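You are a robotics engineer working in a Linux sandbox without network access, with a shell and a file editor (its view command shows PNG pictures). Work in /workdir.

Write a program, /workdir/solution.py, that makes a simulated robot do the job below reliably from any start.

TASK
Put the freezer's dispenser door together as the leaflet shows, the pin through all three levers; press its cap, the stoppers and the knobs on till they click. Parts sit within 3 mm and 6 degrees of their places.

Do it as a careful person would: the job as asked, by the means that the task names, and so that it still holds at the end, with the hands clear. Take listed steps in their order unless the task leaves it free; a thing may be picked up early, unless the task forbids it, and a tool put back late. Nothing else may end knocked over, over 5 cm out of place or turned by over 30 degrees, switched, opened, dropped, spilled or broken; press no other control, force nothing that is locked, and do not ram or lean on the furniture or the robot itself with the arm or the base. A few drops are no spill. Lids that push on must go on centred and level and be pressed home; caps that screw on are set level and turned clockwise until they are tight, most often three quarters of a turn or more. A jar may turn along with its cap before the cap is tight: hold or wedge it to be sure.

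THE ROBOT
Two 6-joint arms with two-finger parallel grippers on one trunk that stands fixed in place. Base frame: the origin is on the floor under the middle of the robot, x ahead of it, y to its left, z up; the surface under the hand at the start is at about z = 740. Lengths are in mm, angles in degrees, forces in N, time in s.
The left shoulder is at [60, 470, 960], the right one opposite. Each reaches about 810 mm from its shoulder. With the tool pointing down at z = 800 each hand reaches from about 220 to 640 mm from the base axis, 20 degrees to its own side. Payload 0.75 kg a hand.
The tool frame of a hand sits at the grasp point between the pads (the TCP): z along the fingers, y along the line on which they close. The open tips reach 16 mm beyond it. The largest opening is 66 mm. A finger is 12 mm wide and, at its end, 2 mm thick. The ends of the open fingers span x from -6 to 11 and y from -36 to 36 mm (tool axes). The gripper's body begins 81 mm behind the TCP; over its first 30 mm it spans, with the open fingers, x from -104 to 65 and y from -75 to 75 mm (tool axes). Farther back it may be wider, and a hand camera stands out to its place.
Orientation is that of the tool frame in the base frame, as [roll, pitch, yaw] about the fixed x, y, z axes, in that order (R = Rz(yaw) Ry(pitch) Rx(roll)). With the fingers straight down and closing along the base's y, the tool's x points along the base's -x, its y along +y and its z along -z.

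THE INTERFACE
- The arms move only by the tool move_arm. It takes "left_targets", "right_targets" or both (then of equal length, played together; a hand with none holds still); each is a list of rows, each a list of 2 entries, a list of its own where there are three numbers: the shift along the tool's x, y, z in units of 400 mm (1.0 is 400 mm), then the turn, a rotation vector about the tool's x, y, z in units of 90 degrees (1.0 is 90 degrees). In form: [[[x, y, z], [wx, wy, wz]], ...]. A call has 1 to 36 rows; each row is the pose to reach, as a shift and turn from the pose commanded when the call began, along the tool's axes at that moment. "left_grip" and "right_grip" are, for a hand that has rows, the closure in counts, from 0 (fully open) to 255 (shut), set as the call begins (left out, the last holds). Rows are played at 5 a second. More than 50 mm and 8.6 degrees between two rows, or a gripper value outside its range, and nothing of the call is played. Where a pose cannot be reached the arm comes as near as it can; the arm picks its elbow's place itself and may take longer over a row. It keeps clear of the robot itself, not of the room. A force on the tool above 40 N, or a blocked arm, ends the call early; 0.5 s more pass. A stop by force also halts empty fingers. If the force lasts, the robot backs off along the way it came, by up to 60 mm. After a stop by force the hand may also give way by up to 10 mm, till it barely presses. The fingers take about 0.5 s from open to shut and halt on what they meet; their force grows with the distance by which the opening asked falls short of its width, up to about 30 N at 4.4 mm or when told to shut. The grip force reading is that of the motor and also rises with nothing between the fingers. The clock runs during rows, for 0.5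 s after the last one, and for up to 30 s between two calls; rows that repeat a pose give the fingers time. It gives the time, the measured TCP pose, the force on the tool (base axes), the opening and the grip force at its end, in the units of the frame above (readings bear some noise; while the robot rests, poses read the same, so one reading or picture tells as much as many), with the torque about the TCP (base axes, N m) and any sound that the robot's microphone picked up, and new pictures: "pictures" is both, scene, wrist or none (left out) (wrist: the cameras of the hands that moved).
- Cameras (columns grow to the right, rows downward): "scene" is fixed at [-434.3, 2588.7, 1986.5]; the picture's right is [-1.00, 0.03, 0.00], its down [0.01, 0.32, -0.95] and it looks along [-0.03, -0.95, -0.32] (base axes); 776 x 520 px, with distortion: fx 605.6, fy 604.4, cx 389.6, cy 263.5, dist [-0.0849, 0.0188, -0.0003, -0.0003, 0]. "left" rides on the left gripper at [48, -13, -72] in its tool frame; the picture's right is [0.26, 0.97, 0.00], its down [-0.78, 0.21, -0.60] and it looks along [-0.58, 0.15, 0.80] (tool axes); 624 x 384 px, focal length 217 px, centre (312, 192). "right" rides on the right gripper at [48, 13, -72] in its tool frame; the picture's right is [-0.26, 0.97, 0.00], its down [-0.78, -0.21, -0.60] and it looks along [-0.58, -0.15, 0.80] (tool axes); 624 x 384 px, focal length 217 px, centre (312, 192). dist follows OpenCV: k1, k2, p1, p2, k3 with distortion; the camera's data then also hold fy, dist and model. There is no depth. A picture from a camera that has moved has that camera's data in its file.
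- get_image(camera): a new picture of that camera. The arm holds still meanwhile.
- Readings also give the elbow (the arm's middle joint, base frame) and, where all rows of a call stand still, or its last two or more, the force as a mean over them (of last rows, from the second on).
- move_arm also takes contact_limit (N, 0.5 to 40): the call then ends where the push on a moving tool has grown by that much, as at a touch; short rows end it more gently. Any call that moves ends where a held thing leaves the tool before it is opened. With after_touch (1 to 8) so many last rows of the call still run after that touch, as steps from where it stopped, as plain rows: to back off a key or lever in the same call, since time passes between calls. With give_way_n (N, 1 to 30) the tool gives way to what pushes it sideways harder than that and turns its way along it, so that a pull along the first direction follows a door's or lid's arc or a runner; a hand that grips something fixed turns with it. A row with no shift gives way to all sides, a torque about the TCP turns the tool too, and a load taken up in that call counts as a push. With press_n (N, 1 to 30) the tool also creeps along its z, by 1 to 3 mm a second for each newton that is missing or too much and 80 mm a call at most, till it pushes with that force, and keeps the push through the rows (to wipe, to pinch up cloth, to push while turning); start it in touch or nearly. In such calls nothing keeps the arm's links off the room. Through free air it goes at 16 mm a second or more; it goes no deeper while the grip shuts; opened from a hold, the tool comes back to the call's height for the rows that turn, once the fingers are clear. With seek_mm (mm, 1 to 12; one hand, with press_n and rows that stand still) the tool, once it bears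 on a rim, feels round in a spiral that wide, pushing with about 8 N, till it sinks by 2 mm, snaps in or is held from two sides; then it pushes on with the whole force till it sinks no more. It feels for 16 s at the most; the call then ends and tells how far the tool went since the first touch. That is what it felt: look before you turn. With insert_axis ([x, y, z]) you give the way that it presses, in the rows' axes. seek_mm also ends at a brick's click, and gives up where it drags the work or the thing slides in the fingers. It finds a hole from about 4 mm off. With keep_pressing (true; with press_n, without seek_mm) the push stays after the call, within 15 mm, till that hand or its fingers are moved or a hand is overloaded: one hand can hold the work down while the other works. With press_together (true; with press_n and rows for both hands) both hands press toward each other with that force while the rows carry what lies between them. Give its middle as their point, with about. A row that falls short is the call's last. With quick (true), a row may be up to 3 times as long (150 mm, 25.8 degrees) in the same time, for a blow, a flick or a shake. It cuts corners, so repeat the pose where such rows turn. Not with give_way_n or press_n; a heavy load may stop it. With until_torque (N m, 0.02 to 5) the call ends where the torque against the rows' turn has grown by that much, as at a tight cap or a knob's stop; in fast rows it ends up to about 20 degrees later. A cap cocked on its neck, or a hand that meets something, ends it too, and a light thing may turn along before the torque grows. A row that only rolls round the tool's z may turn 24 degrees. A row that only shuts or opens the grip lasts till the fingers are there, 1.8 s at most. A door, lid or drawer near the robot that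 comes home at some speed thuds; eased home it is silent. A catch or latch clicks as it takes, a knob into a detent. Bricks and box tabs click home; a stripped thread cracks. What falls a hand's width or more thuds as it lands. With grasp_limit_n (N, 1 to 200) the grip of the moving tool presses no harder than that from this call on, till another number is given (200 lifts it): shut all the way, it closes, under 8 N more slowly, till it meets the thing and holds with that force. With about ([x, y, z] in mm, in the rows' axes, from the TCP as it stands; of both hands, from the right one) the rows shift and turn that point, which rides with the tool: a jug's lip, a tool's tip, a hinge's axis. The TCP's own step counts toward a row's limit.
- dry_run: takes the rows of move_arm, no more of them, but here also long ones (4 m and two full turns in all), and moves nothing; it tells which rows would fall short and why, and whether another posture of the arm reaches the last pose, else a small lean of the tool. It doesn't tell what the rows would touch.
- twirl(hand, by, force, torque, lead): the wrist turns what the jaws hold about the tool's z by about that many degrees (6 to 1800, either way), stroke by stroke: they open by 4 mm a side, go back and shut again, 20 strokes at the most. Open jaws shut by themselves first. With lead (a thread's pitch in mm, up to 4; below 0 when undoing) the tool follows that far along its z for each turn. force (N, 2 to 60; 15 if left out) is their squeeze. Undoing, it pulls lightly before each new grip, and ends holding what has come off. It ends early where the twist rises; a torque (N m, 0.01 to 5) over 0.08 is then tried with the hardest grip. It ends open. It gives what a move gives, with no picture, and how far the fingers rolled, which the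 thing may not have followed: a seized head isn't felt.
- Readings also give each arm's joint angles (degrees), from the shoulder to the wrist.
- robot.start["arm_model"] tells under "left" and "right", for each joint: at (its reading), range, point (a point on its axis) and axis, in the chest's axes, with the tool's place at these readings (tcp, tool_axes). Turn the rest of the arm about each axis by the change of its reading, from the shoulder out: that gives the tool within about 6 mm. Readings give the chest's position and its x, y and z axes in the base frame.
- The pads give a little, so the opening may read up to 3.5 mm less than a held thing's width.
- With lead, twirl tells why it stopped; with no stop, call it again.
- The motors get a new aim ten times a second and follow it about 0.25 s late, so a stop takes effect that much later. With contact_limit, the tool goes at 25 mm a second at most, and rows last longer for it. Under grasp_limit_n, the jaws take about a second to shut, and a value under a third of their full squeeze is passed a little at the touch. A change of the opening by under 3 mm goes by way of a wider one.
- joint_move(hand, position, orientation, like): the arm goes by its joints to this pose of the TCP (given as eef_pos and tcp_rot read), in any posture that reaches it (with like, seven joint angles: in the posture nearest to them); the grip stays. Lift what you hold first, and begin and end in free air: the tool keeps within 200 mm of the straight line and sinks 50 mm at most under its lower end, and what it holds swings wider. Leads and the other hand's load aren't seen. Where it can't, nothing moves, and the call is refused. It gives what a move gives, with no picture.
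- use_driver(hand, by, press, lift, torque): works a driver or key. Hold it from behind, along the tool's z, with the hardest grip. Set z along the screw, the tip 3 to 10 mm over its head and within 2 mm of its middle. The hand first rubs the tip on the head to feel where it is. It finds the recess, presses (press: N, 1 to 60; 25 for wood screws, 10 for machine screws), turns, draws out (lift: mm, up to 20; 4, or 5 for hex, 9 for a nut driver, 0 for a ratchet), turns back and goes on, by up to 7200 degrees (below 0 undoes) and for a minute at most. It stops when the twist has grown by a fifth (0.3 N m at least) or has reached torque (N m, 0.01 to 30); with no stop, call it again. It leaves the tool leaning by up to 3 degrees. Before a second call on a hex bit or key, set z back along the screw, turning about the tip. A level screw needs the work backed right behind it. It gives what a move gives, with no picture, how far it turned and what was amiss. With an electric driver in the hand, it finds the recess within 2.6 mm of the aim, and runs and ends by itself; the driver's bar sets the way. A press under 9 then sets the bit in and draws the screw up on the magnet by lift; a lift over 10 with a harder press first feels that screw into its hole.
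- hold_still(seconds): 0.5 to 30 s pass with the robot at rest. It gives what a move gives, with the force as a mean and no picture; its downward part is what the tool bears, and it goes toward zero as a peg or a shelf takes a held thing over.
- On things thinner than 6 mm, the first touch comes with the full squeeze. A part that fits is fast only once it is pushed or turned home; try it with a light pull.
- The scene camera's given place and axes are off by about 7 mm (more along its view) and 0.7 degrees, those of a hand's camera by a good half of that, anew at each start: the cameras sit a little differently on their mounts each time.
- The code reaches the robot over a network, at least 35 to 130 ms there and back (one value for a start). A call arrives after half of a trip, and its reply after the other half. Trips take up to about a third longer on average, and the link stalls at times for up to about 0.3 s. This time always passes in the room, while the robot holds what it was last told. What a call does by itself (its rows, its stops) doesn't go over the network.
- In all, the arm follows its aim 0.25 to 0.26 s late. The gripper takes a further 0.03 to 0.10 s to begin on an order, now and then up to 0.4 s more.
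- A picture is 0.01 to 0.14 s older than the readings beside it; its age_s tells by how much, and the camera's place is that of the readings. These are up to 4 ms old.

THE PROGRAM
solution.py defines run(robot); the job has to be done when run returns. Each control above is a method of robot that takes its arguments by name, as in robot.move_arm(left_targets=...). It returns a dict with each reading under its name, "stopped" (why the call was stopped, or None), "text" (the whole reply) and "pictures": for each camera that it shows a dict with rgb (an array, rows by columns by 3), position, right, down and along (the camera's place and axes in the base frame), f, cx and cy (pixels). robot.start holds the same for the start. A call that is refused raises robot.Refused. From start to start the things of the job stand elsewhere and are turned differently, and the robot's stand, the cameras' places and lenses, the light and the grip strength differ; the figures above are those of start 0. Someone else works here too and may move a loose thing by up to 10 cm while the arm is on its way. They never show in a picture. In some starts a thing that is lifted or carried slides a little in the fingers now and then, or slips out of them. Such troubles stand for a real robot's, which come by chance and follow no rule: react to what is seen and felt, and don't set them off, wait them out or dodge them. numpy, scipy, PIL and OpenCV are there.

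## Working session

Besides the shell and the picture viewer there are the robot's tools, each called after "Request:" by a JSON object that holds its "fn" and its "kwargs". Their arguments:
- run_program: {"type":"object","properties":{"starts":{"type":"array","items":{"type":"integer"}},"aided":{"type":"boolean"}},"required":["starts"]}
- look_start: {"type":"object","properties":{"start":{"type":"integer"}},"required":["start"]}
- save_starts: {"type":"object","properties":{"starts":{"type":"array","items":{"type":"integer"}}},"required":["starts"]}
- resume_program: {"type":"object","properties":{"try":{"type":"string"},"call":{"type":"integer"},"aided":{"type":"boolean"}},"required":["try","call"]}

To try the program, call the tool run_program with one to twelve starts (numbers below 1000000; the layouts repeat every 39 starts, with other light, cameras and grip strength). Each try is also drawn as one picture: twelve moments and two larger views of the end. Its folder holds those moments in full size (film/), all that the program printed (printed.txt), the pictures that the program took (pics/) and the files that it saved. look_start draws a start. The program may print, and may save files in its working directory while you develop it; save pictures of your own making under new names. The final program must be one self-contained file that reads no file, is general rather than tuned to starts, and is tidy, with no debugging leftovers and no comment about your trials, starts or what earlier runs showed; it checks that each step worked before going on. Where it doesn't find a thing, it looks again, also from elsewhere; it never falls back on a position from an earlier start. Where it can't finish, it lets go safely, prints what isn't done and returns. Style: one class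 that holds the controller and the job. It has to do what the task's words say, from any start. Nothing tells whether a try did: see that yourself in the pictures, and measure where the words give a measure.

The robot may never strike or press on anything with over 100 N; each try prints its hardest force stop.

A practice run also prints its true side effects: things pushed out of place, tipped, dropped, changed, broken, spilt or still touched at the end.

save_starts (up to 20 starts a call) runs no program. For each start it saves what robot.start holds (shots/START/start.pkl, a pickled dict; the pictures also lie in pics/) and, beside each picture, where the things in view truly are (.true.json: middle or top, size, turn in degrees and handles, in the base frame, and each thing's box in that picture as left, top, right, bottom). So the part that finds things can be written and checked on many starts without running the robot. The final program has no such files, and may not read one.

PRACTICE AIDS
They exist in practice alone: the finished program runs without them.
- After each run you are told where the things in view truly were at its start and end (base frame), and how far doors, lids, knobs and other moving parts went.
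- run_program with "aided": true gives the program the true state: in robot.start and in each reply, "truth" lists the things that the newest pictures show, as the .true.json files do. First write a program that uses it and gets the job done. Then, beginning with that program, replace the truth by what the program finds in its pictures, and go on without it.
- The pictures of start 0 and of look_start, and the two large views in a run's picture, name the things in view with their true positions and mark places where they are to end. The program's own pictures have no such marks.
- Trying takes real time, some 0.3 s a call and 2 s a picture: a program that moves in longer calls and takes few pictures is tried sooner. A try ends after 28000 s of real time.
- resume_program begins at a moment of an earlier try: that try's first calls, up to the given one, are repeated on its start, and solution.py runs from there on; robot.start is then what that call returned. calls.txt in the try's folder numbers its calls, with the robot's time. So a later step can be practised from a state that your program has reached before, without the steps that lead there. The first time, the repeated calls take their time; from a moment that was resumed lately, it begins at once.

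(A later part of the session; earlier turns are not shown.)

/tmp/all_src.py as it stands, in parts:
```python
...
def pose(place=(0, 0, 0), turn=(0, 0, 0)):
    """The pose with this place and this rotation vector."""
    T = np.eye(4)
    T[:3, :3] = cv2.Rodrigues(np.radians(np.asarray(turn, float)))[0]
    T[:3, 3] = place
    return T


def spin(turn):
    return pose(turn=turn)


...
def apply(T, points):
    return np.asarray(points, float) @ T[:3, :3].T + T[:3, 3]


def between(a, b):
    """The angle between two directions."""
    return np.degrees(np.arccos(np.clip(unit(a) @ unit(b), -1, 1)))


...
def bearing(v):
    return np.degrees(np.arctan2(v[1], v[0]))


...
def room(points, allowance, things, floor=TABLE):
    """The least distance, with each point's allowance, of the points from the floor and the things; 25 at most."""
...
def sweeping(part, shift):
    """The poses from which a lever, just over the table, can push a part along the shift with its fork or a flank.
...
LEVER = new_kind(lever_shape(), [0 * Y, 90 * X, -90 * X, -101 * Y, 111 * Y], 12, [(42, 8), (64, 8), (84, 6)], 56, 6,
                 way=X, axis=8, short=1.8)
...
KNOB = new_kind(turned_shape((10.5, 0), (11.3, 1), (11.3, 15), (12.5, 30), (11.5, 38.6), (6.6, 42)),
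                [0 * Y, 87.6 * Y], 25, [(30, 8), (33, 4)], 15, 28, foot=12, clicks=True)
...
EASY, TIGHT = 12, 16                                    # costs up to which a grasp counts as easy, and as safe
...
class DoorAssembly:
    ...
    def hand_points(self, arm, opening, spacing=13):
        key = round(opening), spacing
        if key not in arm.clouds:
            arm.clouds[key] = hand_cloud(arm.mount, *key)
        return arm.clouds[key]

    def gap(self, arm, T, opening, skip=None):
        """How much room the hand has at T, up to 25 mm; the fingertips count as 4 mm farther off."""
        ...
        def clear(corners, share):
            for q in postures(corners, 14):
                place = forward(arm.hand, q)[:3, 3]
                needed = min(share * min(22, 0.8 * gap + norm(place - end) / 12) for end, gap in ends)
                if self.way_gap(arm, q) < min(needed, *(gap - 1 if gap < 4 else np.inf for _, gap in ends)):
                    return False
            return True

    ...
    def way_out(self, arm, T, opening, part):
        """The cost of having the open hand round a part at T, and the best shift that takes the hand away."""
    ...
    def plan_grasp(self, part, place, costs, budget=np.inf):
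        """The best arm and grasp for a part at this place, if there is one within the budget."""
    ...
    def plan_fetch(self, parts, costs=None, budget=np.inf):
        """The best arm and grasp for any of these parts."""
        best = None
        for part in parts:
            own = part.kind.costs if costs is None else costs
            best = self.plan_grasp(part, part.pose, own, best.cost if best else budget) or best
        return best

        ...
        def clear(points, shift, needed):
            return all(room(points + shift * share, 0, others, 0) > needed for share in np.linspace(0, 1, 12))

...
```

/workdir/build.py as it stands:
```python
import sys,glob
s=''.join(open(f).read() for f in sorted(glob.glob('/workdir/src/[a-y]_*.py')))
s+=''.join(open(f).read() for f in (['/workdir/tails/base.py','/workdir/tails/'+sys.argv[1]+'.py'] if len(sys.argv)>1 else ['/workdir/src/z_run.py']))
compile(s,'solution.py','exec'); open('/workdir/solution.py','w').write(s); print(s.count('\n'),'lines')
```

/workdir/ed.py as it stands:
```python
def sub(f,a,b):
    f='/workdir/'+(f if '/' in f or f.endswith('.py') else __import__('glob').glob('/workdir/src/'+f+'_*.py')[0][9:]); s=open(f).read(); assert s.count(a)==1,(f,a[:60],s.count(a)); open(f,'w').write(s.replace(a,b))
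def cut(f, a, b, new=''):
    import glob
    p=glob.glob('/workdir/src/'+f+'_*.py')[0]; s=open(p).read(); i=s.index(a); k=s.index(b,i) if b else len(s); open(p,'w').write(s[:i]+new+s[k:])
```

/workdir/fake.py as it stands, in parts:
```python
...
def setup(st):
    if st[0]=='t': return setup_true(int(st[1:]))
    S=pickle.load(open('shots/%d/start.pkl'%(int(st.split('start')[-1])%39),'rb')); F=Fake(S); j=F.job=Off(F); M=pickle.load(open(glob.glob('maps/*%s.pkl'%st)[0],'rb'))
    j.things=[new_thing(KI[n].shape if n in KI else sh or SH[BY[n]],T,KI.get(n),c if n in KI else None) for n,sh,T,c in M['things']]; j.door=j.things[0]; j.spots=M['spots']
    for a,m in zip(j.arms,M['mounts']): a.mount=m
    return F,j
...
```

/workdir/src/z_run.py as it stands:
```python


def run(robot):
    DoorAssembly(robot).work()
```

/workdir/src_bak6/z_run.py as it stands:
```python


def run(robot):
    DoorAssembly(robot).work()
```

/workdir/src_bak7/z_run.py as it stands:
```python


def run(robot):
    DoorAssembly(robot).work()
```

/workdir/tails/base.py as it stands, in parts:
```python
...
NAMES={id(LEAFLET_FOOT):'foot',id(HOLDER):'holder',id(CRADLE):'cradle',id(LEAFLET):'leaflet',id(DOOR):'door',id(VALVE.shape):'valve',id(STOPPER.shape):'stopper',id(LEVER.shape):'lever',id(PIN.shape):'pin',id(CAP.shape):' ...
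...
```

```bash
cd /workdir && cat > t.py <<'EOF'
from fake import *
F,j=setup('start26')
for t in j.things: print(NAMES.get(id(t.shape)),t.colour,t.pose[:2,3].round(),end=' | ')
k=[t for t in j.things if t.colour=='cream'][0]; k.pose[:2,3]=662.1,-107.5
def show():
    p=j.plan_fetch([k]); G=k.pose@p.grasp; print('\n',p.cost,p.arm.hand,between(G[:3,2],-Z),bearing(-G[:3,0]+G[:3,2]),j.gap(p.arm,G,p.opening,k),p.away,[ (NAMES.get(id(t.shape)),round(room(apply(G,j.hand_points(p.arm,p.opening,4)),0,[t],0),1)) for t in j.things if room(apply(G,j.hand_points(p.arm,p.opening,4)),0,[t],0)<20])
show()
l=[t for t in j.things if t.kind is LEVER and abs(t.pose[0,3]-606)<9][0]; l.pose[:2,3]=629.5,-317.9; show()
EOF
python t.py
```

```text
door None [516. -45.] | leaflet None [736.  36.] | foot None [736.  36.] | None None [ 794. -623.] | holder None [ 544. -305.] | cradle None [ 394. -282.] | valve white [673. 284.] | valve blue [409.  59.] | valve white [418. 137.] | stopper red [ 346. -121.] | stopper red [598.  27.] | pin steel [ 393. -175.] | cap green [476. 197.] | knob cream [ 628. -108.] | knob pink [647. -44.] | knob brown [ 611. -391.] | lever steel [606. 239.] | lever steel [377. 409.] | lever steel [355. 224.] | 
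 15.22180217267627 right 50.06992028422418 67.6820233522714 4.08608692977983 [ 0.  0. 45.] [('door', np.float64(4.1)), ('knob', np.float64(7.3))]

 15.22180217267627 right 50.06992028422418 67.6820233522714 4.08608692977983 [ 0.  0. 45.] [('door', np.float64(4.1)), ('knob', np.float64(7.3))]
```

```bash
cd /workdir && cat >> t.py <<'EOF'
for x in (654,658,660,662,664,667,670):
    k.pose[0,3]=x; show(); p=j.plan_grasp(k,k.pose,KNOB.costs,11); print(x,p and p.cost)
EOF
python t.py | tail -21 | grep -v '^$'
```

```text
 12.020970130568585 right 30.024829043174268 35.712495488501986 5.842017266682872 [ 0.  0. 45.] [('door', np.float64(5.8)), ('knob', np.float64(7.3))]
654 None
 10.487413958376777 right 30.024829043174268 35.712495488501986 8.191158908531753 [-9.4 -6.8 43.5] [('door', np.float64(8.2)), ('knob', np.float64(7.3))]
658 10.487413958376777
 16.243852647945687 right 30.011742175690674 27.713187524791866 4.1999895792909 [-10.3  -5.4  43.5] [('door', np.float64(4.2)), ('knob', np.float64(7.3))]
660 None
 15.369163337235491 right 50.06992028422418 67.6820233522714 3.989372005824105 [ 0.  0. 45.] [('door', np.float64(4.0)), ('knob', np.float64(7.3))]
662 None
 13.236498108343248 right 39.998381136519725 19.696135400719992 2.545872644914894 [ 0.  0. 45.] [('door', np.float64(2.5)), ('knob', np.float64(7.2))]
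664 None
 10.439205592664507 right 39.98509221072331 11.696044243293084 4.7746043229287345 [ 0.  0. 45.] [('door', np.float64(4.8)), ('knob', np.float64(7.2))]
667 10.439205592664507
 7.611755609330001 right 40.011699740806 27.69606367238411 5.9619200232546925 [ 0.  0. 45.] [('door', np.float64(6.0)), ('knob', np.float64(7.2))]
670 7.611755609330001
```

```bash
cd /workdir && cat > /tmp/e3.py <<'EOF'
from ed import sub, cut
sub('g','''        return self.way_out(arm, T, part.kind.width + 12, part)[0]
''','''        """A loose part's place is less sure than a seat's, so narrow gaps cost more here."""
        cost = self.way_out(arm, T, part.kind.width + 12, part)[0]
        return max(cost, 3 * cost - 10)
''')
sub('g','''            shift, farthest, stroke = apply(spin(Z * heading), np.outer(length + np.array([0, 9, 22]), X))
            if heading not in found and clear(points, farthest, min(8, room(points, 0, others, 0) - 1)) and all(
                    self.plan_grasp(part, pose(end) @ part.pose, part.kind.costs, EASY - 1) for end in (shift, farthest)):
''','''            *ends, stroke = apply(spin(Z * heading), np.outer(length + np.array([0, 4, 9, 22]), X))
            if heading not in found and clear(points, ends[-1], min(8, room(points, 0, others, 0) - 1)) and all(
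                    self.plan_grasp(part, pose(end) @ part.pose, part.kind.costs, EASY - 1) for end in ends):
''')
sub('g','sweeping(part, shift) if clear','sweeping(part, stroke) if clear')
EOF
PYTHONPATH=$PYTHONPATH:/workdir python /tmp/e3.py && export OMP_NUM_THREADS=1 && (python fake.py start26 start19 start34 > /tmp/o1 & python fake.py start28 start5 start15 start35 > /tmp/o2; wait; cat /tmp/o1 /tmp/o2)
```

```text
start26 vsL14>rL9(5.71)>sR16>cR6>sR14>pR7>L1 vR0 vR3 sL4 sL20(5.71)>R2 lL1 lR1 lL5 pR4 cL3 kR6 kR6 kR0 margin 1.9 440 180s
start19 vsL23>sR14>pR10>R0 vL9 vL9>R0 sL4 sR2 lL1 lR3 lL20>R0 pR4 cL3 kR2 kR10 kR0 margin 2.5 409 111s
start34 vL1 vL3 vL9>R0 sR1 sR2 lL0 lR2 lR4 pR4 cL4 kL5 kR1 kR0 margin 8.1 306 112s
start28 vsL36>sR28>rR5>L0 vL0 vL1 sR16>L2 sR8 lL0 lR1 lL10>R1 pR5 cL3 kL1 kR2 kR1 margin 2.0 30 137s
start5 vsL24>sR16>sL10>L0 vL0 vL3 sL2 sR8 lL0 lL0 lL19>L0 pR5 cL3 kR4 kR2 kL1 margin 3.6 349 99s
start15 vsL29>sR20>pR8>L0 vL0 vL2 sL10 sR3 lL0 lL1 lL10>R0 pR5 cL3 kR4 kR8 kR1 margin 2.8 393 132s
start35 vL1 vL3 vR2 sR2 sR2 lR0 lL3 lL8 pR5 cL3 kR2 kR9 kR0 margin 3.5 192 98s
```

```bash
cd /workdir && cp -r src src_bak8 && python build.py full
```

```text
2036 lines
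```

Request:
{"fn": "run_program", "kwargs": {"starts": [136,143,137,138,139,140,141,142], "aided": true}}

```text
start 136: the program ran to its end; ended at 1093 s after 577 calls; force stops 0; side effects: fd pin is still touched; picture: runs/028_start136/film.png
truly, at the start (base frame, mm): draw valve middle [453.0, 298.0, 784.0], turned -144.0 degrees; draw lever middle [606.0, 234.0, 785.0], turned -69.0 degrees; twist valve middle [630.0, 91.0, 784.0], turned -25.0 degrees; draw lever middle [522.0, 256.0, 785.0], turned 4.0 degrees; draw valve middle [369.0, 46.0, 784.0], turned 160.0 degrees; draw lever middle [662.0, 19.0, 785.0], turned -138.0 degrees; pivot pin middle [395.0, -326.0, 762.0], turned 0.0 degrees; lever knob middle [678.0, -171.0, 761.0], turned 45.0 degrees; lever knob middle [651.0, -56.0, 761.0], turned -42.0 degrees; lever knob middle [570.0, -463.0, 761.0], turned 112.0 degrees; prime stopper middle [355.0, -107.0, 764.0], turned 150.0 degrees; prime stopper middle [605.0, -267.0, 764.0], turned -27.0 degrees; pin cap middle [376.0, 103.0, 752.0], turned 70.0 degrees; dispenser door middle [519.0, -100.0, 809.0], turned -90.0 degrees
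truly, at the end (base frame, mm): draw valve middle [521.0, -155.0, 828.0], turned 159.0 degrees; draw lever middle [503.0, -100.0, 891.0], turned -90.0 degrees; twist valve middle [521.0, -100.0, 828.0], turned -43.0 degrees; draw lever middle [501.0, -45.0, 891.0], turned -91.0 degrees; draw valve middle [521.0, -45.0, 828.0], turned 161.0 degrees; draw lever middle [502.0, -155.0, 891.0], turned -90.0 degrees; pivot pin middle [487.0, -293.0, 860.0], turned -7.0 degrees; lever knob middle [678.0, -171.0, 761.0], turned 45.0 degrees; lever knob middle [682.0, -121.0, 761.0], turned -39.0 degrees; lever knob middle [570.0, -463.0, 761.0], turned 112.0 degrees; prime stopper middle [528.0, -16.0, 840.0], turned 141.0 degrees; prime stopper middle [528.0, -184.0, 840.0], turned 29.0 degrees; pin cap middle [376.0, 103.0, 752.0], turned 70.0 degrees; dispenser door middle [519.0, -100.0, 809.0], turned -90.0 degrees; leaflet middle [845.0, -101.0, 873.0], turned -94.0 degrees
pin: there is no room to set the part down
pin: there is no room to set the part down
pin: there is no room to set the part down
pin: there is no room to set the part down
pin: there is no room to set the part down
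pin: there is no room to set the part down
right hand: there is no room to set the part down
Not done: pin, cap, cream knob, pink knob, brown knob
off: 0 1 1 0 0 1 3 2 ? ? ? ? ?
calls 577 pics 101 cpu 248

start 143: the program ran to its end; ended at 2173 s after 1038 calls; force stops 2, the hardest at 40 N; side effects: fd lever on the floor; picture: runs/028_start143/film.png
truly, at the start (base frame, mm): draw valve middle [424.0, 134.0, 784.0], turned 135.0 degrees; draw lever middle [377.0, 215.0, 785.0], turned -110.0 degrees; twist valve middle [414.0, 55.0, 784.0], turned -159.0 degrees; draw lever middle [402.0, 400.0, 785.0], turned -106.0 degrees; draw valve middle [680.0, 276.0, 784.0], turned -165.0 degrees; draw lever middle [597.0, 230.0, 785.0], turned 99.0 degrees; pivot pin middle [396.0, -276.0, 762.0], turned 0.0 degrees; lever knob middle [651.0, -50.0, 761.0], turned 55.0 degrees; lever knob middle [612.0, -397.0, 761.0], turned 18.0 degrees; prime stopper middle [349.0, -124.0, 764.0], turned 151.0 degrees; pin cap middle [482.0, 192.0, 752.0], turned 92.0 degrees; dispenser door middle [519.0, -50.0, 809.0], turned -90.0 degrees
truly, at the end (base frame, mm): draw valve middle [520.0, -105.0, 828.0], turned 80.0 degrees; twist valve middle [520.0, -50.0, 828.0], turned -150.0 degrees; draw lever middle [502.0, 5.0, 891.0], turned -90.0 degrees; draw valve middle [520.0, 5.0, 828.0], turned -157.0 degrees; draw lever middle [502.0, -50.0, 891.0], turned -90.0 degrees; pivot pin middle [396.0, -276.0, 762.0], turned 0.0 degrees; lever knob middle [674.0, -98.0, 761.0], turned 52.0 degrees; lever knob middle [612.0, -397.0, 761.0], turned 18.0 degrees; prime stopper middle [528.0, 34.0, 840.0], turned 144.0 degrees; prime stopper middle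 [528.0, -134.0, 840.0], turned -56.0 degrees
left valve: the arm was held up
left valve: the arm was held up
left valve: the part slipped out of the fingers
right lever: the part isn't to be seen
right lever: the part isn't to be seen
right lever: the part isn't to be seen
right lever: the part isn't to be seen
right lever: the part isn't to be seen
right lever: the part isn't to be seen
Not done: right lever, pin, cap, cream knob, pink knob, brown knob
off: 0 0 0 0 0 2 2 ? ? ? ? ? ?
calls 1038 pics 304 cpu 726

start 137: the program ran to its end; ended at 1355 s after 731 calls; force stops 0; side effects: none; picture: runs/028_start137/film.png
truly, at the start (base frame, mm): draw valve middle [550.0, 221.0, 784.0], turned -175.0 degrees; draw lever middle [515.0, 366.0, 785.0], turned -12.0 degrees; twist valve middle [337.0, 98.0, 784.0], turned 163.0 degrees; draw lever middle [452.0, 271.0, 785.0], turned -157.0 degrees; draw valve middle [612.0, -16.0, 784.0], turned 136.0 degrees; draw lever middle [667.0, 385.0, 785.0], turned -38.0 degrees; pivot pin middle [345.0, -226.0, 762.0], turned 0.0 degrees; lever knob middle [583.0, -216.0, 761.0], turned 135.0 degrees; lever knob middle [554.0, -277.0, 761.0], turned 175.0 degrees; lever knob middle [585.0, -346.0, 761.0], turned 121.0 degrees; prime stopper middle [762.0, -270.0, 764.0], turned -117.0 degrees; prime stopper middle [443.0, -303.0, 764.0], turned 62.0 degrees; pin cap middle [626.0, 189.0, 752.0], turned 16.0 degrees; dispenser door middle [469.0, 0.0, 809.0], turned -90.0 degrees
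truly, at the end (base frame, mm): draw valve middle [470.0, 55.0, 828.0], turned 178.0 degrees; draw lever middle [451.0, 54.0, 891.0], turned -90.0 degrees; twist valve middle [470.0, 0.0, 828.0], turned 163.0 degrees; draw lever middle [451.0, -1.0, 891.0], turned -90.0 degrees; draw valve middle [470.0, -56.0, 828.0], turned 35.0 degrees; draw lever middle [452.0, -56.0, 891.0], turned -91.0 degrees; pivot pin middle [436.0, -5.0, 857.0], turned 0.0 degrees; lever knob middle [443.0, 54.0, 942.0], turned 157.0 degrees; lever knob middle [444.0, -56.0, 942.0], turned 155.0 degrees; prime stopper middle [478.0, 84.0, 840.0], turned 78.0 degrees; pin cap middle [435.0, 90.0, 858.0], turned -180.0 degrees
right valve: the part slipped out of the fingers
right valve: the part slipped out of the fingers
right lever: no hand can get at the part
The door is put together.
off: 0 0 1 0 0 1 1 2 1 1 1 1 1
calls 731 pics 170 cpu 404

start 138: the program ran to its end; ended at 1011 s after 566 calls; force stops 0; side effects: none; picture: runs/028_start138/film.png
truly, at the start (base frame, mm): draw valve middle [610.0, 225.0, 784.0], turned 5.0 degrees; draw lever middle [562.0, 141.0, 785.0], turned 111.0 degrees; twist valve middle [632.0, 27.0, 784.0], turned 63.0 degrees; draw lever middle [681.0, 290.0, 785.0], turned -44.0 degrees; draw valve middle [474.0, 224.0, 784.0], turned -108.0 degrees; draw lever middle [289.0, 243.0, 785.0], turned -71.0 degrees; pivot pin middle [345.0, -326.0, 762.0], turned 0.0 degrees; lever knob middle [434.0, -326.0, 761.0], turned -96.0 degrees; lever knob middle [624.0, -73.0, 761.0], turned -44.0 degrees; lever knob middle [557.0, -287.0, 761.0], turned 109.0 degrees; prime stopper middle [629.0, -224.0, 764.0], turned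 86.0 degrees; prime stopper middle [653.0, -396.0, 764.0], turned -6.0 degrees; pin cap middle [301.0, 15.0, 752.0], turned 69.0 degrees; dispenser door middle [469.0, -100.0, 809.0], turned -90.0 degrees
truly, at the end (base frame, mm): draw valve middle [470.0, -45.0, 828.0], turned -34.0 degrees; draw lever middle [452.0, -154.0, 891.0], turned -90.0 degrees; twist valve middle [470.0, -99.0, 828.0], turned 39.0 degrees; draw lever middle [452.0, -44.0, 891.0], turned -90.0 degrees; draw valve middle [470.0, -155.0, 828.0], turned -171.0 degrees; draw lever middle [451.0, -100.0, 891.0], turned -90.0 degrees; pivot pin middle [436.0, -105.0, 857.0], turned 0.0 degrees; lever knob middle [444.0, -44.0, 942.0], turned -73.0 degrees; lever knob middle [443.0, -100.0, 942.0], turned -53.0 degrees; lever knob middle [444.0, -154.0, 942.0], turned 119.0 degrees; prime stopper middle [478.0, -184.0, 840.0], turned -172.0 degrees; prime stopper middle [478.0, -16.0, 840.0], turned 58.0 degrees; pin cap middle [436.0, -10.0, 857.0], turned -180.0 degrees; dispenser door middle [469.0, -100.0, 809.0], turned -90.0 degrees
The door is put together.
off: 0 1 0 0 0 2 1 2 1 1 1 1 1
calls 566 pics 119 cpu 172

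start 139: the program ran to its end; ended at 966 s after 548 calls; force stops 0; side effects: none; picture: runs/028_start139/film.png
truly, at the start (base frame, mm): draw valve middle [308.0, 209.0, 784.0], turned -26.0 degrees; draw lever middle [243.0, 15.0, 785.0], turned -73.0 degrees; twist valve middle [273.0, 392.0, 784.0], turned -83.0 degrees; draw lever middle [609.0, 189.0, 785.0], turned -3.0 degrees; draw valve middle [570.0, 252.0, 784.0], turned 20.0 degrees; draw lever middle [522.0, 13.0, 785.0], turned -160.0 degrees; pivot pin middle [295.0, -176.0, 762.0], turned 0.0 degrees; lever knob middle [513.0, -193.0, 761.0], turned -85.0 degrees; lever knob middle [578.0, 126.0, 761.0], turned 104.0 degrees; lever knob middle [618.0, -270.0, 761.0], turned 138.0 degrees; prime stopper middle [378.0, -182.0, 764.0], turned 167.0 degrees; prime stopper middle [597.0, -146.0, 764.0], turned -152.0 degrees; pin cap middle [412.0, 248.0, 752.0], turned 35.0 degrees; dispenser door middle [419.0, 50.0, 809.0], turned -90.0 degrees; leaflet middle [750.0, 143.0, 873.0], turned -88.0 degrees
truly, at the end (base frame, mm): draw lever middle [403.0, -5.0, 891.0], turned -90.0 degrees; twist valve middle [421.0, 49.0, 828.0], turned -99.0 degrees; draw lever middle [402.0, 50.0, 891.0], turned -90.0 degrees; draw valve middle [420.0, 105.0, 828.0], turned 12.0 degrees; draw lever middle [403.0, 105.0, 891.0], turned -90.0 degrees; pivot pin middle [386.0, 45.0, 857.0], turned 0.0 degrees; lever knob middle [395.0, 105.0, 942.0], turned -77.0 degrees; lever knob middle [394.0, 50.0, 942.0], turned 89.0 degrees; lever knob middle [395.0, -5.0, 942.0], turned 174.0 degrees; prime stopper middle [428.0, 134.0, 840.0], turned 89.0 degrees; pin cap middle [386.0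, 140.0, 857.0], turned -180.0 degrees; ring binder middle [720.0, -530.0, 899.0], turned -90.0 degrees
The door is put together.
off: 0 1 1 0 0 3 2 3 1 1 1 0 1
calls 548 pics 114 cpu 207

start 140: the program ran to its end; ended at 1051 s after 577 calls; force stops 0; side effects: none; picture: runs/028_start140/film.png
truly, at the start (base frame, mm): draw valve middle [559.0, 287.0, 784.0], turned -97.0 degrees; draw lever middle [348.0, 86.0, 785.0], turned 147.0 degrees; twist valve middle [294.0, 183.0, 784.0], turned 108.0 degrees; draw lever middle [343.0, 207.0, 785.0], turned -1.0 degrees; draw valve middle [576.0, 26.0, 784.0], turned 66.0 degrees; draw lever middle [513.0, 157.0, 785.0], turned 18.0 degrees; pivot pin middle [345.0, -326.0, 762.0], turned 0.0 degrees; lever knob middle [587.0, -192.0, 761.0], turned -105.0 degrees; lever knob middle [614.0, -29.0, 761.0], turned 27.0 degrees; lever knob middle [415.0, -363.0, 761.0], turned 156.0 degrees; prime stopper middle [326.0, -159.0, 764.0], turned -96.0 degrees; prime stopper middle [423.0, -490.0, 764.0], turned -72.0 degrees; pin cap middle [484.0, 88.0, 752.0], turned -133.0 degrees; dispenser door middle [469.0, -100.0, 809.0], turned -90.0 degrees
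truly, at the end (base frame, mm): draw valve middle [470.0, -45.0, 828.0], turned -146.0 degrees; draw lever middle [452.0, -155.0, 891.0], turned -90.0 degrees; twist valve middle [470.0, -100.0, 828.0], turned 58.0 degrees; draw lever middle [452.0, -100.0, 891.0], turned -90.0 degrees; draw valve middle [470.0, -155.0, 828.0], turned 2.0 degrees; draw lever middle [452.0, -46.0, 891.0], turned -90.0 degrees; pivot pin middle [436.0, -105.0, 857.0], turned 0.0 degrees; lever knob middle [444.0, -46.0, 942.0], turned -33.0 degrees; lever knob middle [444.0, -100.0, 942.0], turned 46.0 degrees; lever knob middle [444.0, -155.0, 942.0], turned 176.0 degrees; prime stopper middle [478.0, -16.0, 840.0], turned -53.0 degrees; prime stopper middle [478.0, -184.0, 840.0], turned -137.0 degrees; pin cap middle [436.0, -10.0, 857.0], turned 0.0 degrees; dispenser door middle [469.0, -100.0, 809.0], turned -90.0 degrees
right lever: the part slipped out of the fingers
The door is put together.
off: 0 0 0 0 0 2 2 2 1 1 1 0 0
calls 577 pics 131 cpu 251

start 141: the program ran to its end; ended at 985 s after 542 calls; force stops 0; side effects: none; picture: runs/028_start141/film.png
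truly, at the start (base frame, mm): draw valve middle [570.0, 220.0, 784.0], turned -66.0 degrees; draw lever middle [250.0, 184.0, 785.0], turned 8.0 degrees; twist valve middle [334.0, 154.0, 784.0], turned 160.0 degrees; draw lever middle [560.0, 98.0, 785.0], turned 124.0 degrees; draw valve middle [342.0, 47.0, 784.0], turned 55.0 degrees; draw lever middle [426.0, 379.0, 785.0], turned 135.0 degrees; pivot pin middle [296.0, -276.0, 762.0], turned 0.0 degrees; lever knob middle [358.0, -288.0, 761.0], turned -80.0 degrees; lever knob middle [521.0, -271.0, 761.0], turned 67.0 degrees; lever knob middle [551.0, -176.0, 761.0], turned -35.0 degrees; prime stopper middle [393.0, -376.0, 764.0], turned 57.0 degrees; pin cap middle [318.0, 262.0, 752.0], turned 59.0 degrees; dispenser door middle [419.0, -50.0, 809.0], turned -90.0 degrees; leaflet middle [736.0, -130.0, 873.0], turned -83.0 degrees
truly, at the end (base frame, mm): draw valve middle [420.0, 5.0, 828.0], turned -106.0 degrees; draw lever middle [401.0, 6.0, 891.0], turned -90.0 degrees; twist valve middle [420.0, -49.0, 828.0], turned 144.0 degrees; draw lever middle [402.0, -104.0, 891.0], turned -90.0 degrees; draw valve middle [420.0, -104.0, 828.0], turned 111.0 degrees; draw lever middle [402.0, -49.0, 891.0], turned -90.0 degrees; pivot pin middle [386.0, -54.0, 857.0], turned 0.0 degrees; lever knob middle [393.0, 6.0, 942.0], turned -54.0 degrees; lever knob middle [394.0, -49.0, 942.0], turned 91.0 degrees; lever knob middle [394.0, -104.0, 942.0], turned -20.0 degrees; prime stopper middle [428.0, 35.0, 840.0], turned 15.0 degrees; prime stopper middle [428.0, -133.0, 840.0], turned 120.0 degrees; pin cap middle [386.0, 41.0, 857.0], turned -180.0 degrees; ring binder middle [720.0, -630.0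, 899.0], turned -90.0 degrees
The door is put together.
off: 1 0 0 0 0 1 2 2 1 1 1 0 0
calls 542 pics 113 cpu 178

start 142: the program ran to its end; ended at 1103 s after 615 calls; force stops 0; side effects: none; picture: runs/028_start142/film.png
truly, at the start (base frame, mm): draw valve middle [317.0, 373.0, 784.0], turned -57.0 degrees; draw lever middle [443.0, 256.0, 785.0], turned 42.0 degrees; twist valve middle [317.0, 54.0, 784.0], turned 0.0 degrees; draw lever middle [501.0, 402.0, 785.0], turned -71.0 degrees; draw valve middle [519.0, 196.0, 784.0], turned 1.0 degrees; draw lever middle [506.0, 93.0, 785.0], turned 146.0 degrees; pivot pin middle [345.0, -326.0, 762.0], turned 0.0 degrees; lever knob middle [615.0, -265.0, 761.0], turned 51.0 degrees; lever knob middle [375.0, -140.0, 761.0], turned -7.0 degrees; lever knob middle [576.0, -156.0, 761.0], turned 16.0 degrees; prime stopper middle [566.0, -41.0, 764.0], turned 60.0 degrees; prime stopper middle [736.0, -382.0, 764.0], turned 148.0 degrees; pin cap middle [432.0, 99.0, 752.0], turned 138.0 degrees; dispenser door middle [469.0, -100.0, 809.0], turned -90.0 degrees
truly, at the end (base frame, mm): draw valve middle [470.0, -155.0, 828.0], turned -129.0 degrees; draw lever middle [452.0, -100.0, 891.0], turned -90.0 degrees; twist valve middle [470.0, -100.0, 828.0], turned -24.0 degrees; draw lever middle [452.0, -45.0, 891.0], turned -90.0 degrees; draw valve middle [470.0, -45.0, 828.0], turned -31.0 degrees; draw lever middle [452.0, -156.0, 891.0], turned -90.0 degrees; pivot pin middle [436.0, -105.0, 857.0], turned 0.0 degrees; lever knob middle [444.0, -45.0, 942.0], turned 73.0 degrees; lever knob middle [444.0, -100.0, 942.0], turned 19.0 degrees; lever knob middle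 [444.0, -156.0, 942.0], turned 77.0 degrees; prime stopper middle [478.0, -16.0, 840.0], turned 41.0 degrees; prime stopper middle [478.0, -184.0, 840.0], turned -96.0 degrees; pin cap middle [436.0, -10.0, 857.0], turned 0.0 degrees; dispenser door middle [469.0, -100.0, 809.0], turned -90.0 degrees
The door is put together.
off: 0 0 0 0 0 2 2 2 1 1 0 0 1
calls 615 pics 122 cpu 214
```

```bash
cd /workdir; grep -n "" runs/028_start136/notes.txt | grep -A70 "PLAN steel right.*\[ *39[0-9]" | cut -c1-200 | head -110; tail -20 runs/028_start136/texts.txt | cut -c1-220
```

```text
[550] TEXT right joints allow a turn about the tool's z of: [80.0, -270.0]
[551] TEXT right joints allow a turn about the tool's z of: [70.0, -270.0]
[552] TEXT right joints allow a turn about the tool's z of: [70.0, -270.0]
[553] TEXT right joints allow a turn about the tool's z of: [80.0, -270.0]
[554] TEXT left joints allow a turn about the tool's z of: [180.0, -160.0]
[555] TEXT right joints allow a turn about the tool's z of: [70.0, -270.0]
[556] TEXT right joints allow a turn about the tool's z of: [70.0, -270.0]
[557] TEXT right joints allow a turn about the tool's z of: [70.0, -270.0]
[558] TEXT right joints allow a turn about the tool's z of: [70.0, -270.0]
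[559] TEXT right joints allow a turn about the tool's z of: [70.0, -270.0]
[560] TEXT right joints allow a turn about the tool's z of: [70.0, -280.0]
[561] TEXT right joints allow a turn about the tool's z of: [70.0, -280.0]
[562] TEXT right joints allow a turn about the tool's z of: [60.0, -280.0]
[563] TEXT right joints allow a turn about the tool's z of: [60.0, -280.0]
[564] TEXT right joints allow a turn about the tool's z of: [60.0, -280.0]
[565] TEXT right joints allow a turn about the tool's z of: [60.0, -280.0]
[566] TEXT right joints allow a turn about the tool's z of: [60.0, -280.0]
[567] TEXT right joints allow a turn about the tool's z of: [60.0, -280.0]
[568] TEXT right joints allow a turn about the tool's z of: [60.0, -280.0]
[569] TEXT right joints allow a turn about the tool's z of: [80.0, -270.0]
```

```bash
cd /workdir && sed -n '60,150p' runs/028_start143/notes.txt | grep -v "cand\|BEST" | cut -c1-260; head -40 runs/028_start143/texts.txt | cut -c1-220
```

```text
[53] FOUND door(515,-45) leaf(736,36) foot(736,36) bloc(792,-620) hold(544,-304) crad(394,-281) valv(672,284) valv(408,59) valv(418,137) stop(345,-120) stop(597,27) pin(392,-175) cap(475,197) knob(628,-107) knob(646,-43) knob(611,-391) leve(354,224) leve(376,4
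[53] STROKE [ 0. 52.  0.] 9 14.23
[53] PLAN steel left 14.9 [605.5 239.1] tilt 50.15 lean 0.11 head -74.15 gap 25 [-9.5 33.2 28.8]
[56] fit steel 0.63 185.41 0.19 [ 0.3 -0.3 -0.1 -0.1  0.1 -0.1]
[60] GRIP 6.9 [-0.9  0.6  1.2 -0.  -0.2  0.1] [-7.9, 2.6, 2.9] [-10.5  44.7  80.1 -62.9  46.8 107.1]
[62] fit steel 0.63 134.78 0.76 [-0.6 -0.4  0.2 -0.4  0.   0.8]
[64] door left True [ 0.6 -0.6  1.5 -0.  -0.   0. ] 23.14
[64] fit steel 0.62 135.84 0.14 [-0.2  0.2 -0.2  0.3  0.1 -0.1]
[74] RELAY [593.7 173.1 739.6] up 1.0
[76] fit steel 0.62 139.86 0.02 [-0.   0.1 -0.1  0.1  0.  -0.5]
[80] push 0 6.23 [-10.5, 2.9, 1.7] [0.1 0.  6.2]
[81] push 0 5.88 [-10.4, 4.2, 4.5] [ 1.8 -0.5  5.9]
[84] RECOVER
[116] leaflet 1.71
[116] FOUND door(516,-45) leaf(736,40) foot(736,40) bloc(794,-620) hold(544,-305) crad(394,-281) valv(672,284) valv(409,59) valv(418,137) stop(345,-120) stop(598,27) pin(393,-175) cap(476,197) knob(628,-107) knob(647,-43) knob(611,-391) leve(596,174) leve(377,
[116] STROKE [ 0. 52.  0.] 9 14.25
[116] PLAN steel left 14.81 [596.  173.6] tilt 49.88 lean 0.11 head -96.82 gap 25 [ 4.  34.2 29. ]
[120] fit steel 0.59 168.87 0.07 [ 0.1 -0.8  0.2  0.   0.   0.1]
[128] GRIP 7.3 [-0.   0.7  0.5  0.1 -0.2  0.3] [-9.4, 3.0, 1.1] [-15.3  57.1  54.9 -52.7  66.8 103.9]
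[130] fit steel 0.61 141.91 0.83 [-0.3 -0.1  0.2  0.  -0.2  0.5]
[132] door left True [ 0.8 -0.6  1.1 -0.  -0.1 -0. ] 16.79
[132] fit steel 0.64 142.78 0.18 [-0.2  0.2 -0.3 -0.   0.1  0.3]
[145] RELAY [665.7 442.9 739.6] up 1.0
[147] fit steel 0.64 141.76 0.15 [-0.1 -0.1 -0.1 -0.3  0.  -0.7]
[152] push 0 6.89 [-2.4, -0.3, 1.9] [0.2 0.2 6.9]
[153] push 0 6.86 [-10.9, -2.1, 1.4] [1.6 0.3 6.9]
[156] RECOVER
[188] leaflet 1.71
[3] TEXT right joints allow a turn about the tool's z of: [160.0, -180.0]
[4] TEXT left joints allow a turn about the tool's z of: [170.0, -170.0]
[6] TEXT left joints allow a turn about the tool's z of: [170.0, -170.0]
[8] TEXT left joints allow a turn about the tool's z of: [170.0, -170.0]
[10] TEXT left joints allow a turn about the tool's z of: [170.0, -170.0]
[12] TEXT left joints allow a turn about the tool's z of: [170.0, -170.0]
[14] TEXT left joints allow a turn about the tool's z of: [170.0, -170.0]
[16] TEXT left joints allow a turn about the tool's z of: [170.0, -170.0]
[18] TEXT left joints allow a turn about the tool's z of: [180.0, -160.0]
[19] TEXT right joints allow a turn about the tool's z of: [170.0, -170.0]
[21] TEXT right joints allow a turn about the tool's z of: [170.0, -170.0]
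[23] TEXT right joints allow a turn about the tool's z of: [170.0, -170.0]
[25] TEXT right joints allow a turn about the tool's z of: [170.0, -170.0]
[27] TEXT right joints allow a turn about the tool's z of: [170.0, -170.0]
[29] TEXT right joints allow a turn about the tool's z of: [170.0, -170.0]
[31] TEXT right joints allow a turn about the tool's z of: [170.0, -170.0]
[33] TEXT right joints allow a turn about the tool's z of: [170.0, -170.0]
[35] TEXT right joints allow a turn about the tool's z of: [250.0, -90.0]
[37] TEXT right joints allow a turn about the tool's z of: [90.0, -260.0]
[39] TEXT right joints allow a turn about the tool's z of: [40.0, -300.0]
[41] TEXT right joints allow a turn about the tool's z of: [200.0, -140.0]
[43] TEXT right joints allow a turn about the tool's z of: [160.0, -180.0]
[44] TEXT left joints allow a turn about the tool's z of: [170.0, -170.0]
[46] TEXT left joints allow a turn about the tool's z of: [240.0, -100.0]
[48] TEXT left joints allow a turn about the tool's z of: [100.0, -240.0]
[50] TEXT left joints allow a turn about the tool's z of: [70.0, -280.0]
[52] TEXT left joints allow a turn about the tool's z of: [210.0, -130.0]
[54] TEXT left joints allow a turn about the tool's z of: [210.0, -130.0]
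[55] TEXT left joints allow a turn about the tool's z of: [60.0, -280.0]
[57] TEXT left joints allow a turn about the tool's z of: [60.0, -280.0]
[58] TEXT left joints allow a turn about the tool's z of: [60.0, -280.0]
[59] TEXT left joints allow a turn about the tool's z of: [70.0, -280.0]
[60] TEXT left joints allow a turn about the tool's z of: [70.0, -280.0]
[61] TEXT left joints allow a turn about the tool's z of: [70.0, -270.0]
[63] TEXT left joints allow a turn about the tool's z of: [100.0, -240.0]
[65] TEXT left joints allow a turn about the tool's z of: [110.0, -240.0]
[66] TEXT left joints allow a turn about the tool's z of: [110.0, -240.0]
[67] TEXT left joints allow a turn about the tool's z of: [110.0, -240.0]
[68] TEXT left joints allow a turn about the tool's z of: [110.0, -240.0]
[69] TEXT left joints allow a turn about the tool's z of: [110.0, -240.0]
```

```bash
cd /workdir && grep -v "joints allow" runs/028_start143/texts.txt | cut -c1-220 | head -30; grep -v "cand\|BEST" runs/028_start143/notes.txt | sed -n '44,130p' | cut -c1-200; cat mj.py
```

```text
[73] TEXT stops so far: 1, the hardest at 40 N
[73] TEXT stopped in row 7 (left hand): the force on the tool passed its limit at 40 N (the readings are from after the stop); the commanded pose is now the measured one
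[74] TEXT stops so far: 1, the hardest at 40 N
[75] TEXT stops so far: 1, the hardest at 40 N
[77] TEXT stops so far: 1, the hardest at 40 N
[78] TEXT stops so far: 1, the hardest at 40 N
[79] TEXT stops so far: 1, the hardest at 40 N
[80] TEXT stops so far: 1, the hardest at 40 N
[81] TEXT stops so far: 1, the hardest at 40 N
[82] TEXT stops so far: 1, the hardest at 40 N
[83] TEXT stops so far: 1, the hardest at 40 N
[84] TEXT stops so far: 1, the hardest at 40 N
[85] TEXT stops so far: 1, the hardest at 40 N
[86] TEXT stops so far: 1, the hardest at 40 N
[87] TEXT stops so far: 1, the hardest at 40 N
[88] TEXT stops so far: 1, the hardest at 40 N
[90] TEXT stops so far: 1, the hardest at 40 N
[92] TEXT stops so far: 1, the hardest at 40 N
[94] TEXT stops so far: 1, the hardest at 40 N
[96] TEXT stops so far: 1, the hardest at 40 N
[98] TEXT stops so far: 1, the hardest at 40 N
[100] TEXT stops so far: 1, the hardest at 40 N
[102] TEXT stops so far: 1, the hardest at 40 N
[103] TEXT stops so far: 1, the hardest at 40 N
[105] TEXT stops so far: 1, the hardest at 40 N
[107] TEXT stops so far: 1, the hardest at 40 N
[109] TEXT stops so far: 1, the hardest at 40 N
[111] TEXT stops so far: 1, the hardest at 40 N
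[113] TEXT stops so far: 1, the hardest at 40 N
[115] TEXT stops so far: 1, the hardest at 40 N
[116] STROKE [ 0. 52.  0.] 9 14.25
[116] PLAN steel left 14.81 [596.  173.6] tilt 49.88 lean 0.11 head -96.82 gap 25 [ 4.  34.2 29. ]
[120] fit steel 0.59 168.87 0.07 [ 0.1 -0.8  0.2  0.   0.   0.1]
[128] GRIP 7.3 [-0.   0.7  0.5  0.1 -0.2  0.3] [-9.4, 3.0, 1.1] [-15.3  57.1  54.9 -52.7  66.8 103.9]
[130] fit steel 0.61 141.91 0.83 [-0.3 -0.1  0.2  0.  -0.2  0.5]
[132] door left True [ 0.8 -0.6  1.1 -0.  -0.1 -0. ] 16.79
[132] fit steel 0.64 142.78 0.18 [-0.2  0.2 -0.3 -0.   0.1  0.3]
[145] RELAY [665.7 442.9 739.6] up 1.0
[147] fit steel 0.64 141.76 0.15 [-0.1 -0.1 -0.1 -0.3  0.  -0.7]
[152] push 0 6.89 [-2.4, -0.3, 1.9] [0.2 0.2 6.9]
[153] push 0 6.86 [-10.9, -2.1, 1.4] [1.6 0.3 6.9]
[156] RECOVER
[188] leaflet 1.71
[188] FOUND door(516,-45) leaf(736,32) foot(736,32) bloc(790,-620) hold(544,-305) crad(394,-282) valv(673,283) valv(409,59) valv(418,137) stop(346,-120) stop(598,27) pin(394,-175) cap(476,196) knob(62
[188] STROKE [ 0. 52.  0.] 9 14.39
[188] PLAN steel left 14.99 [669.2 440.6] tilt 50.01 lean 0.12 head -73.26 gap 25 [-10.   33.   28.9]
[192] fit steel 0.61 165.8 0.5 [ 0.8 -2.1 -0.5  0.   0.   0.8]
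[201] GRIP 11.0 [ 2.1 -1.4  1.   0.2 -0.  -0.5] [-4.1, -1.7, 2.1] [ 11.2  57.4  54.8 -52.3  68.5 104.4]
[203] fit steel 0.62 161.47 5.19 [ 0.7  0.1 -0.  -0.5  0.5 -3.1]
[205] door left True [-0.   0.3  0.2  0.1 -0.1  0. ] 0.06
[205] fit steel 0.63 161.05 0.31 [-0.1 -0.2 -0.   0.1  0.2 -0. ]
[212] SWEEP [-0.4  1.8  1. ]
[213] SWEEP [-0.4 -0.9 -1.3]
[214] SWEEP [-0.2  0.6 -0.6]
[215] SWEEP [ 0.2 -1.2  1.1]
[217] RELAY [593.7 173.1 739.6] up 1.0
[219] fit steel 0.61 159.03 0.33 [ 0.1 -0.8 -0.  -0.5  0.  -0.6]
[222] push 0 7.73 [-0.9, 0.0, 0.3] [-0.4  0.3  7.7]
[223] push 0 5.62 [-10.8, 3.1, 0.9] [ 1.4 -0.4  5.6]
[224] push 0 5.54 [8.6, -1.2, 0.8] [ 1.8 -0.5  5.5]
[227] PLAN red left 8.08 [598.   60.7] tilt 30.01 lean -0.01 head -72.0 gap 5.97 [-6.9 21.4 39. ]
[230] fit red 0.62 81.0 2.91 [-2.4 -5.2 -1.   0.1 -0.1  0. ]
[230] STROKE [ 0. 52.  0.] 9 9.62
[230] PLAN steel left 9.68 [593.7 173.1] tilt 30.0 lean 0.0 head -48.0 gap 25 [-15.1  16.7  39. ]
[233] fit steel 0.57 214.19 0.72 [-1.9 -0.4  0.2 -0.2  0.2  0.3]
[238] GRIP 7.2 [-1.3 -0.1 -0.2  0.  -0.  -0.1] [-4.1, 3.4, 1.3] [-27.1  41.2  76.5 -16.8  31.6  34.5]
[240] fit steel 0.58 181.3 0.71 [ 0.3  0.1 -0.3 -0.4 -0.8  0.4]
[242] door left False
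[242] fit steel 0.62 180.21 0.04 [ 0.   0.  -0.  -0.1 -0.  -0.8]
[249] SWEEP [-2.5 -2.9 -1.4]
[250] SWEEP [-2.4 -0.9 -1.5]
[251] SWEEP [-1.2 -1.2 -1.5]
[252] SWEEP [-0.5  0.7 -1.3]
[254] RELAY [593.7 250.9 739.6] up 1.0
[256] fit steel 0.56 177.3 0.08 [ 0.4 -0.2 -0.  -0.1 -0.3  0.6]
[259] push 0 10.17 [-0.6, 1.2, 0.6] [ 0.9 -0.4 10.2]
[260] push 0 7.71 [2.2, 0.5, -0.2] [-0.  -0.2  7.7]
[261] push 0 6.6 [-2.4, 0.2, 3.8] [0.3 0.7 6.6]
[264] PLAN red left 0.85 [595.6  89.5] tilt 30.0 lean 0.08 head -47.98 gap 12.45 [-15.1  16.7  39. ]
[267] fit red 0.63 82.71 1.09 [ 1.   2.6 -0.9  0.1 -0.   0. ]
[267] STROKE [-26. -45.   0.] 13 7.14
[267] PLAN steel right 15.54 [354.7 222.8] tilt 50.27 lean -0.03 head 69.56 gap 25 [-12.1 -32.4  28.8]
[271] fit steel 0.63 185.94 1.52 [ 1.3  1.2 -1.2 -0.  -0.2 -1.6]
[277] GRIP 6.6 [-0.2  0.  -0.5 -0.1 -0.1  0. ] [-3.8, -8.3, 3.2] [65.2 68.2 32.9  3.1 28.8 -2.2]
[279] fit steel 0.66 114.36 0.98 [-0.1 -1.1  0.2 -1.3  0.2  1.8]
[281] door right False
[281] fit steel 0.6 115.39 0.23 [ 0.3 -0.1 -0.3  0.1 -0.1  1.3]
[290] SWEEP [ 0.4 -0.8 -1.6]
[291] SWEEP [-0.3 -1.3 -1.5]
[292] SWEEP [ 0.6  0.3 -1.2]
[293] SWEEP [ 0.1 -0.5  0.9]
[295] RELAY [ 614.  -256.   739.6] up 1.0
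[297] fit steel 0.58 115.39 0.13 [ 0.1 -0.2  0.  -0.1 -0.1  0.3]
[299] push 0 6.95 [-4.3, -0.4, 0.2] [-0.7 -0.6  7. ]
[300] push 0 6.36 [-10.1, -0.7, 2.4] [ 1.6 -0.4  6.4]
[303] PLAN cream right 5.53 [ 611.1 -136.5] tilt 40.02 lean 0.02 head 86.89 gap 8.48 [ -1.6 -28.9  34.5]
[306] fit cream 0.56 86.71 2.89 [ 2.1 -6.3  0.4 -0.   0.1 -0. ]
[306] STROKE [ 33.5 -58.    0. ] 26 13.25
[306] PLAN steel right 13.59 [ 614. -256.] tilt 40.0 lean 0.0 head -8.0 gap 25 [-28.6   4.   34.5]
[309] fit steel 0.44 183.0 0.67 [ 1.3 -2.3  0.1  0.1 -0.1 -0.4]
[309] fit steel 0.44 182.99 0.19 [ 1.4 -2.4 -0.   0.1 -0.1 -0.4]
[315] GRIP 10.8 [-0.6  0.7  1.2 -0.1 -0.2  0.6] [-3.8, -2.4, 1.9] [ 27.4  40.6  82.7 -47.4  31.7  74.9]
[316] RECOVER
[350] leaflet 1.72
[350] FOUND door(516,-45) leaf(736,36) foot(736,36) bloc(792,-620) hold(544,-305) crad(394,-282) valv(673,284) valv(409,58) valv(418,137) stop(595,92) stop(346,-120) pin(393,-175) cap(476,196) knob(61
[384] leaflet 1.75
[384] FOUND door(516,-45) leaf(736,32) foot(736,32) bloc(826,-624) hold(544,-305) crad(393,-281) valv(673,284) valv(409,59) valv(418,137) stop(595,92) stop(346,-121) pin(392,-175) cap(476,196) knob(61
[384] STROKE [ 33.5 -58.    0. ] 26 13.33
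[384] PLAN steel left 22.33 [593.6 249.6] tilt 9.81 lean 0.37 head -24.15 gap 25 [-7.1  2.9 44.3]
[388] fit steel 0.57 249.58 0.65 [-0.7 -1.2 -0.6  0.2 -0.1  0.2]
[394] GRIP 11.2 [-0.1 -0.2 -0.7  0.1 -0.1  0.1] [8.1, -3.7, 0.4] [-24.1  48.8  66.    1.3  51.6   1.9]
[396] fit steel 0.6 193.76 0.02 [ 0.2 -0.1  0.1 -0.1 -0.2  0.2]
[396] RELAY [375.3 -48.2 739.6] up 1.0
[398] fit steel 0.55 194.59 0.1 [-0.1  0.1 -0.2  0.2  0.3 -0.1]
[400] push 0 6.35 [-3.2, 5.8, 0.0] [-1.6  1.4  6.3]
[401] push 0 4.49 [-3.7, 4.7, 3.7] [-0.3 -0.9  4.5]
[402] push 0 4.61 [-0.2, -0.9, 6.3] [ 0.3 -1.9  4.6]
# mj.py RUN FROM TO: joint-level view of the moves
from dev import *
L=pickle.load(open(glob.glob('runs/*'+sys.argv[1])[0]+'/log.pkl','rb')); a,b=map(int,sys.argv[2:4]); R={n:r for n,_,r in L['log']}
f=lambda v:' '.join('%5.1f'%x for x in v)
for m in L['moves']:
    if a<=m['n']<=b:
        g=m['path'][-1]; e=(forward(m['hand'],m['q'])-forward(m['hand'],g))[:3,3]
        print(m['n'],m['hand'][0],'%2d'%len(m['path']),'want',f(g-m['q0']),'| miss',f(m['q']-g),'| q-aim',f(m['q']-m['aim']),'| mm',f(e),'| F',f(R[m['n']][m['hand']+'_ft_force']),'' if m['done'] else 'STOP')
```

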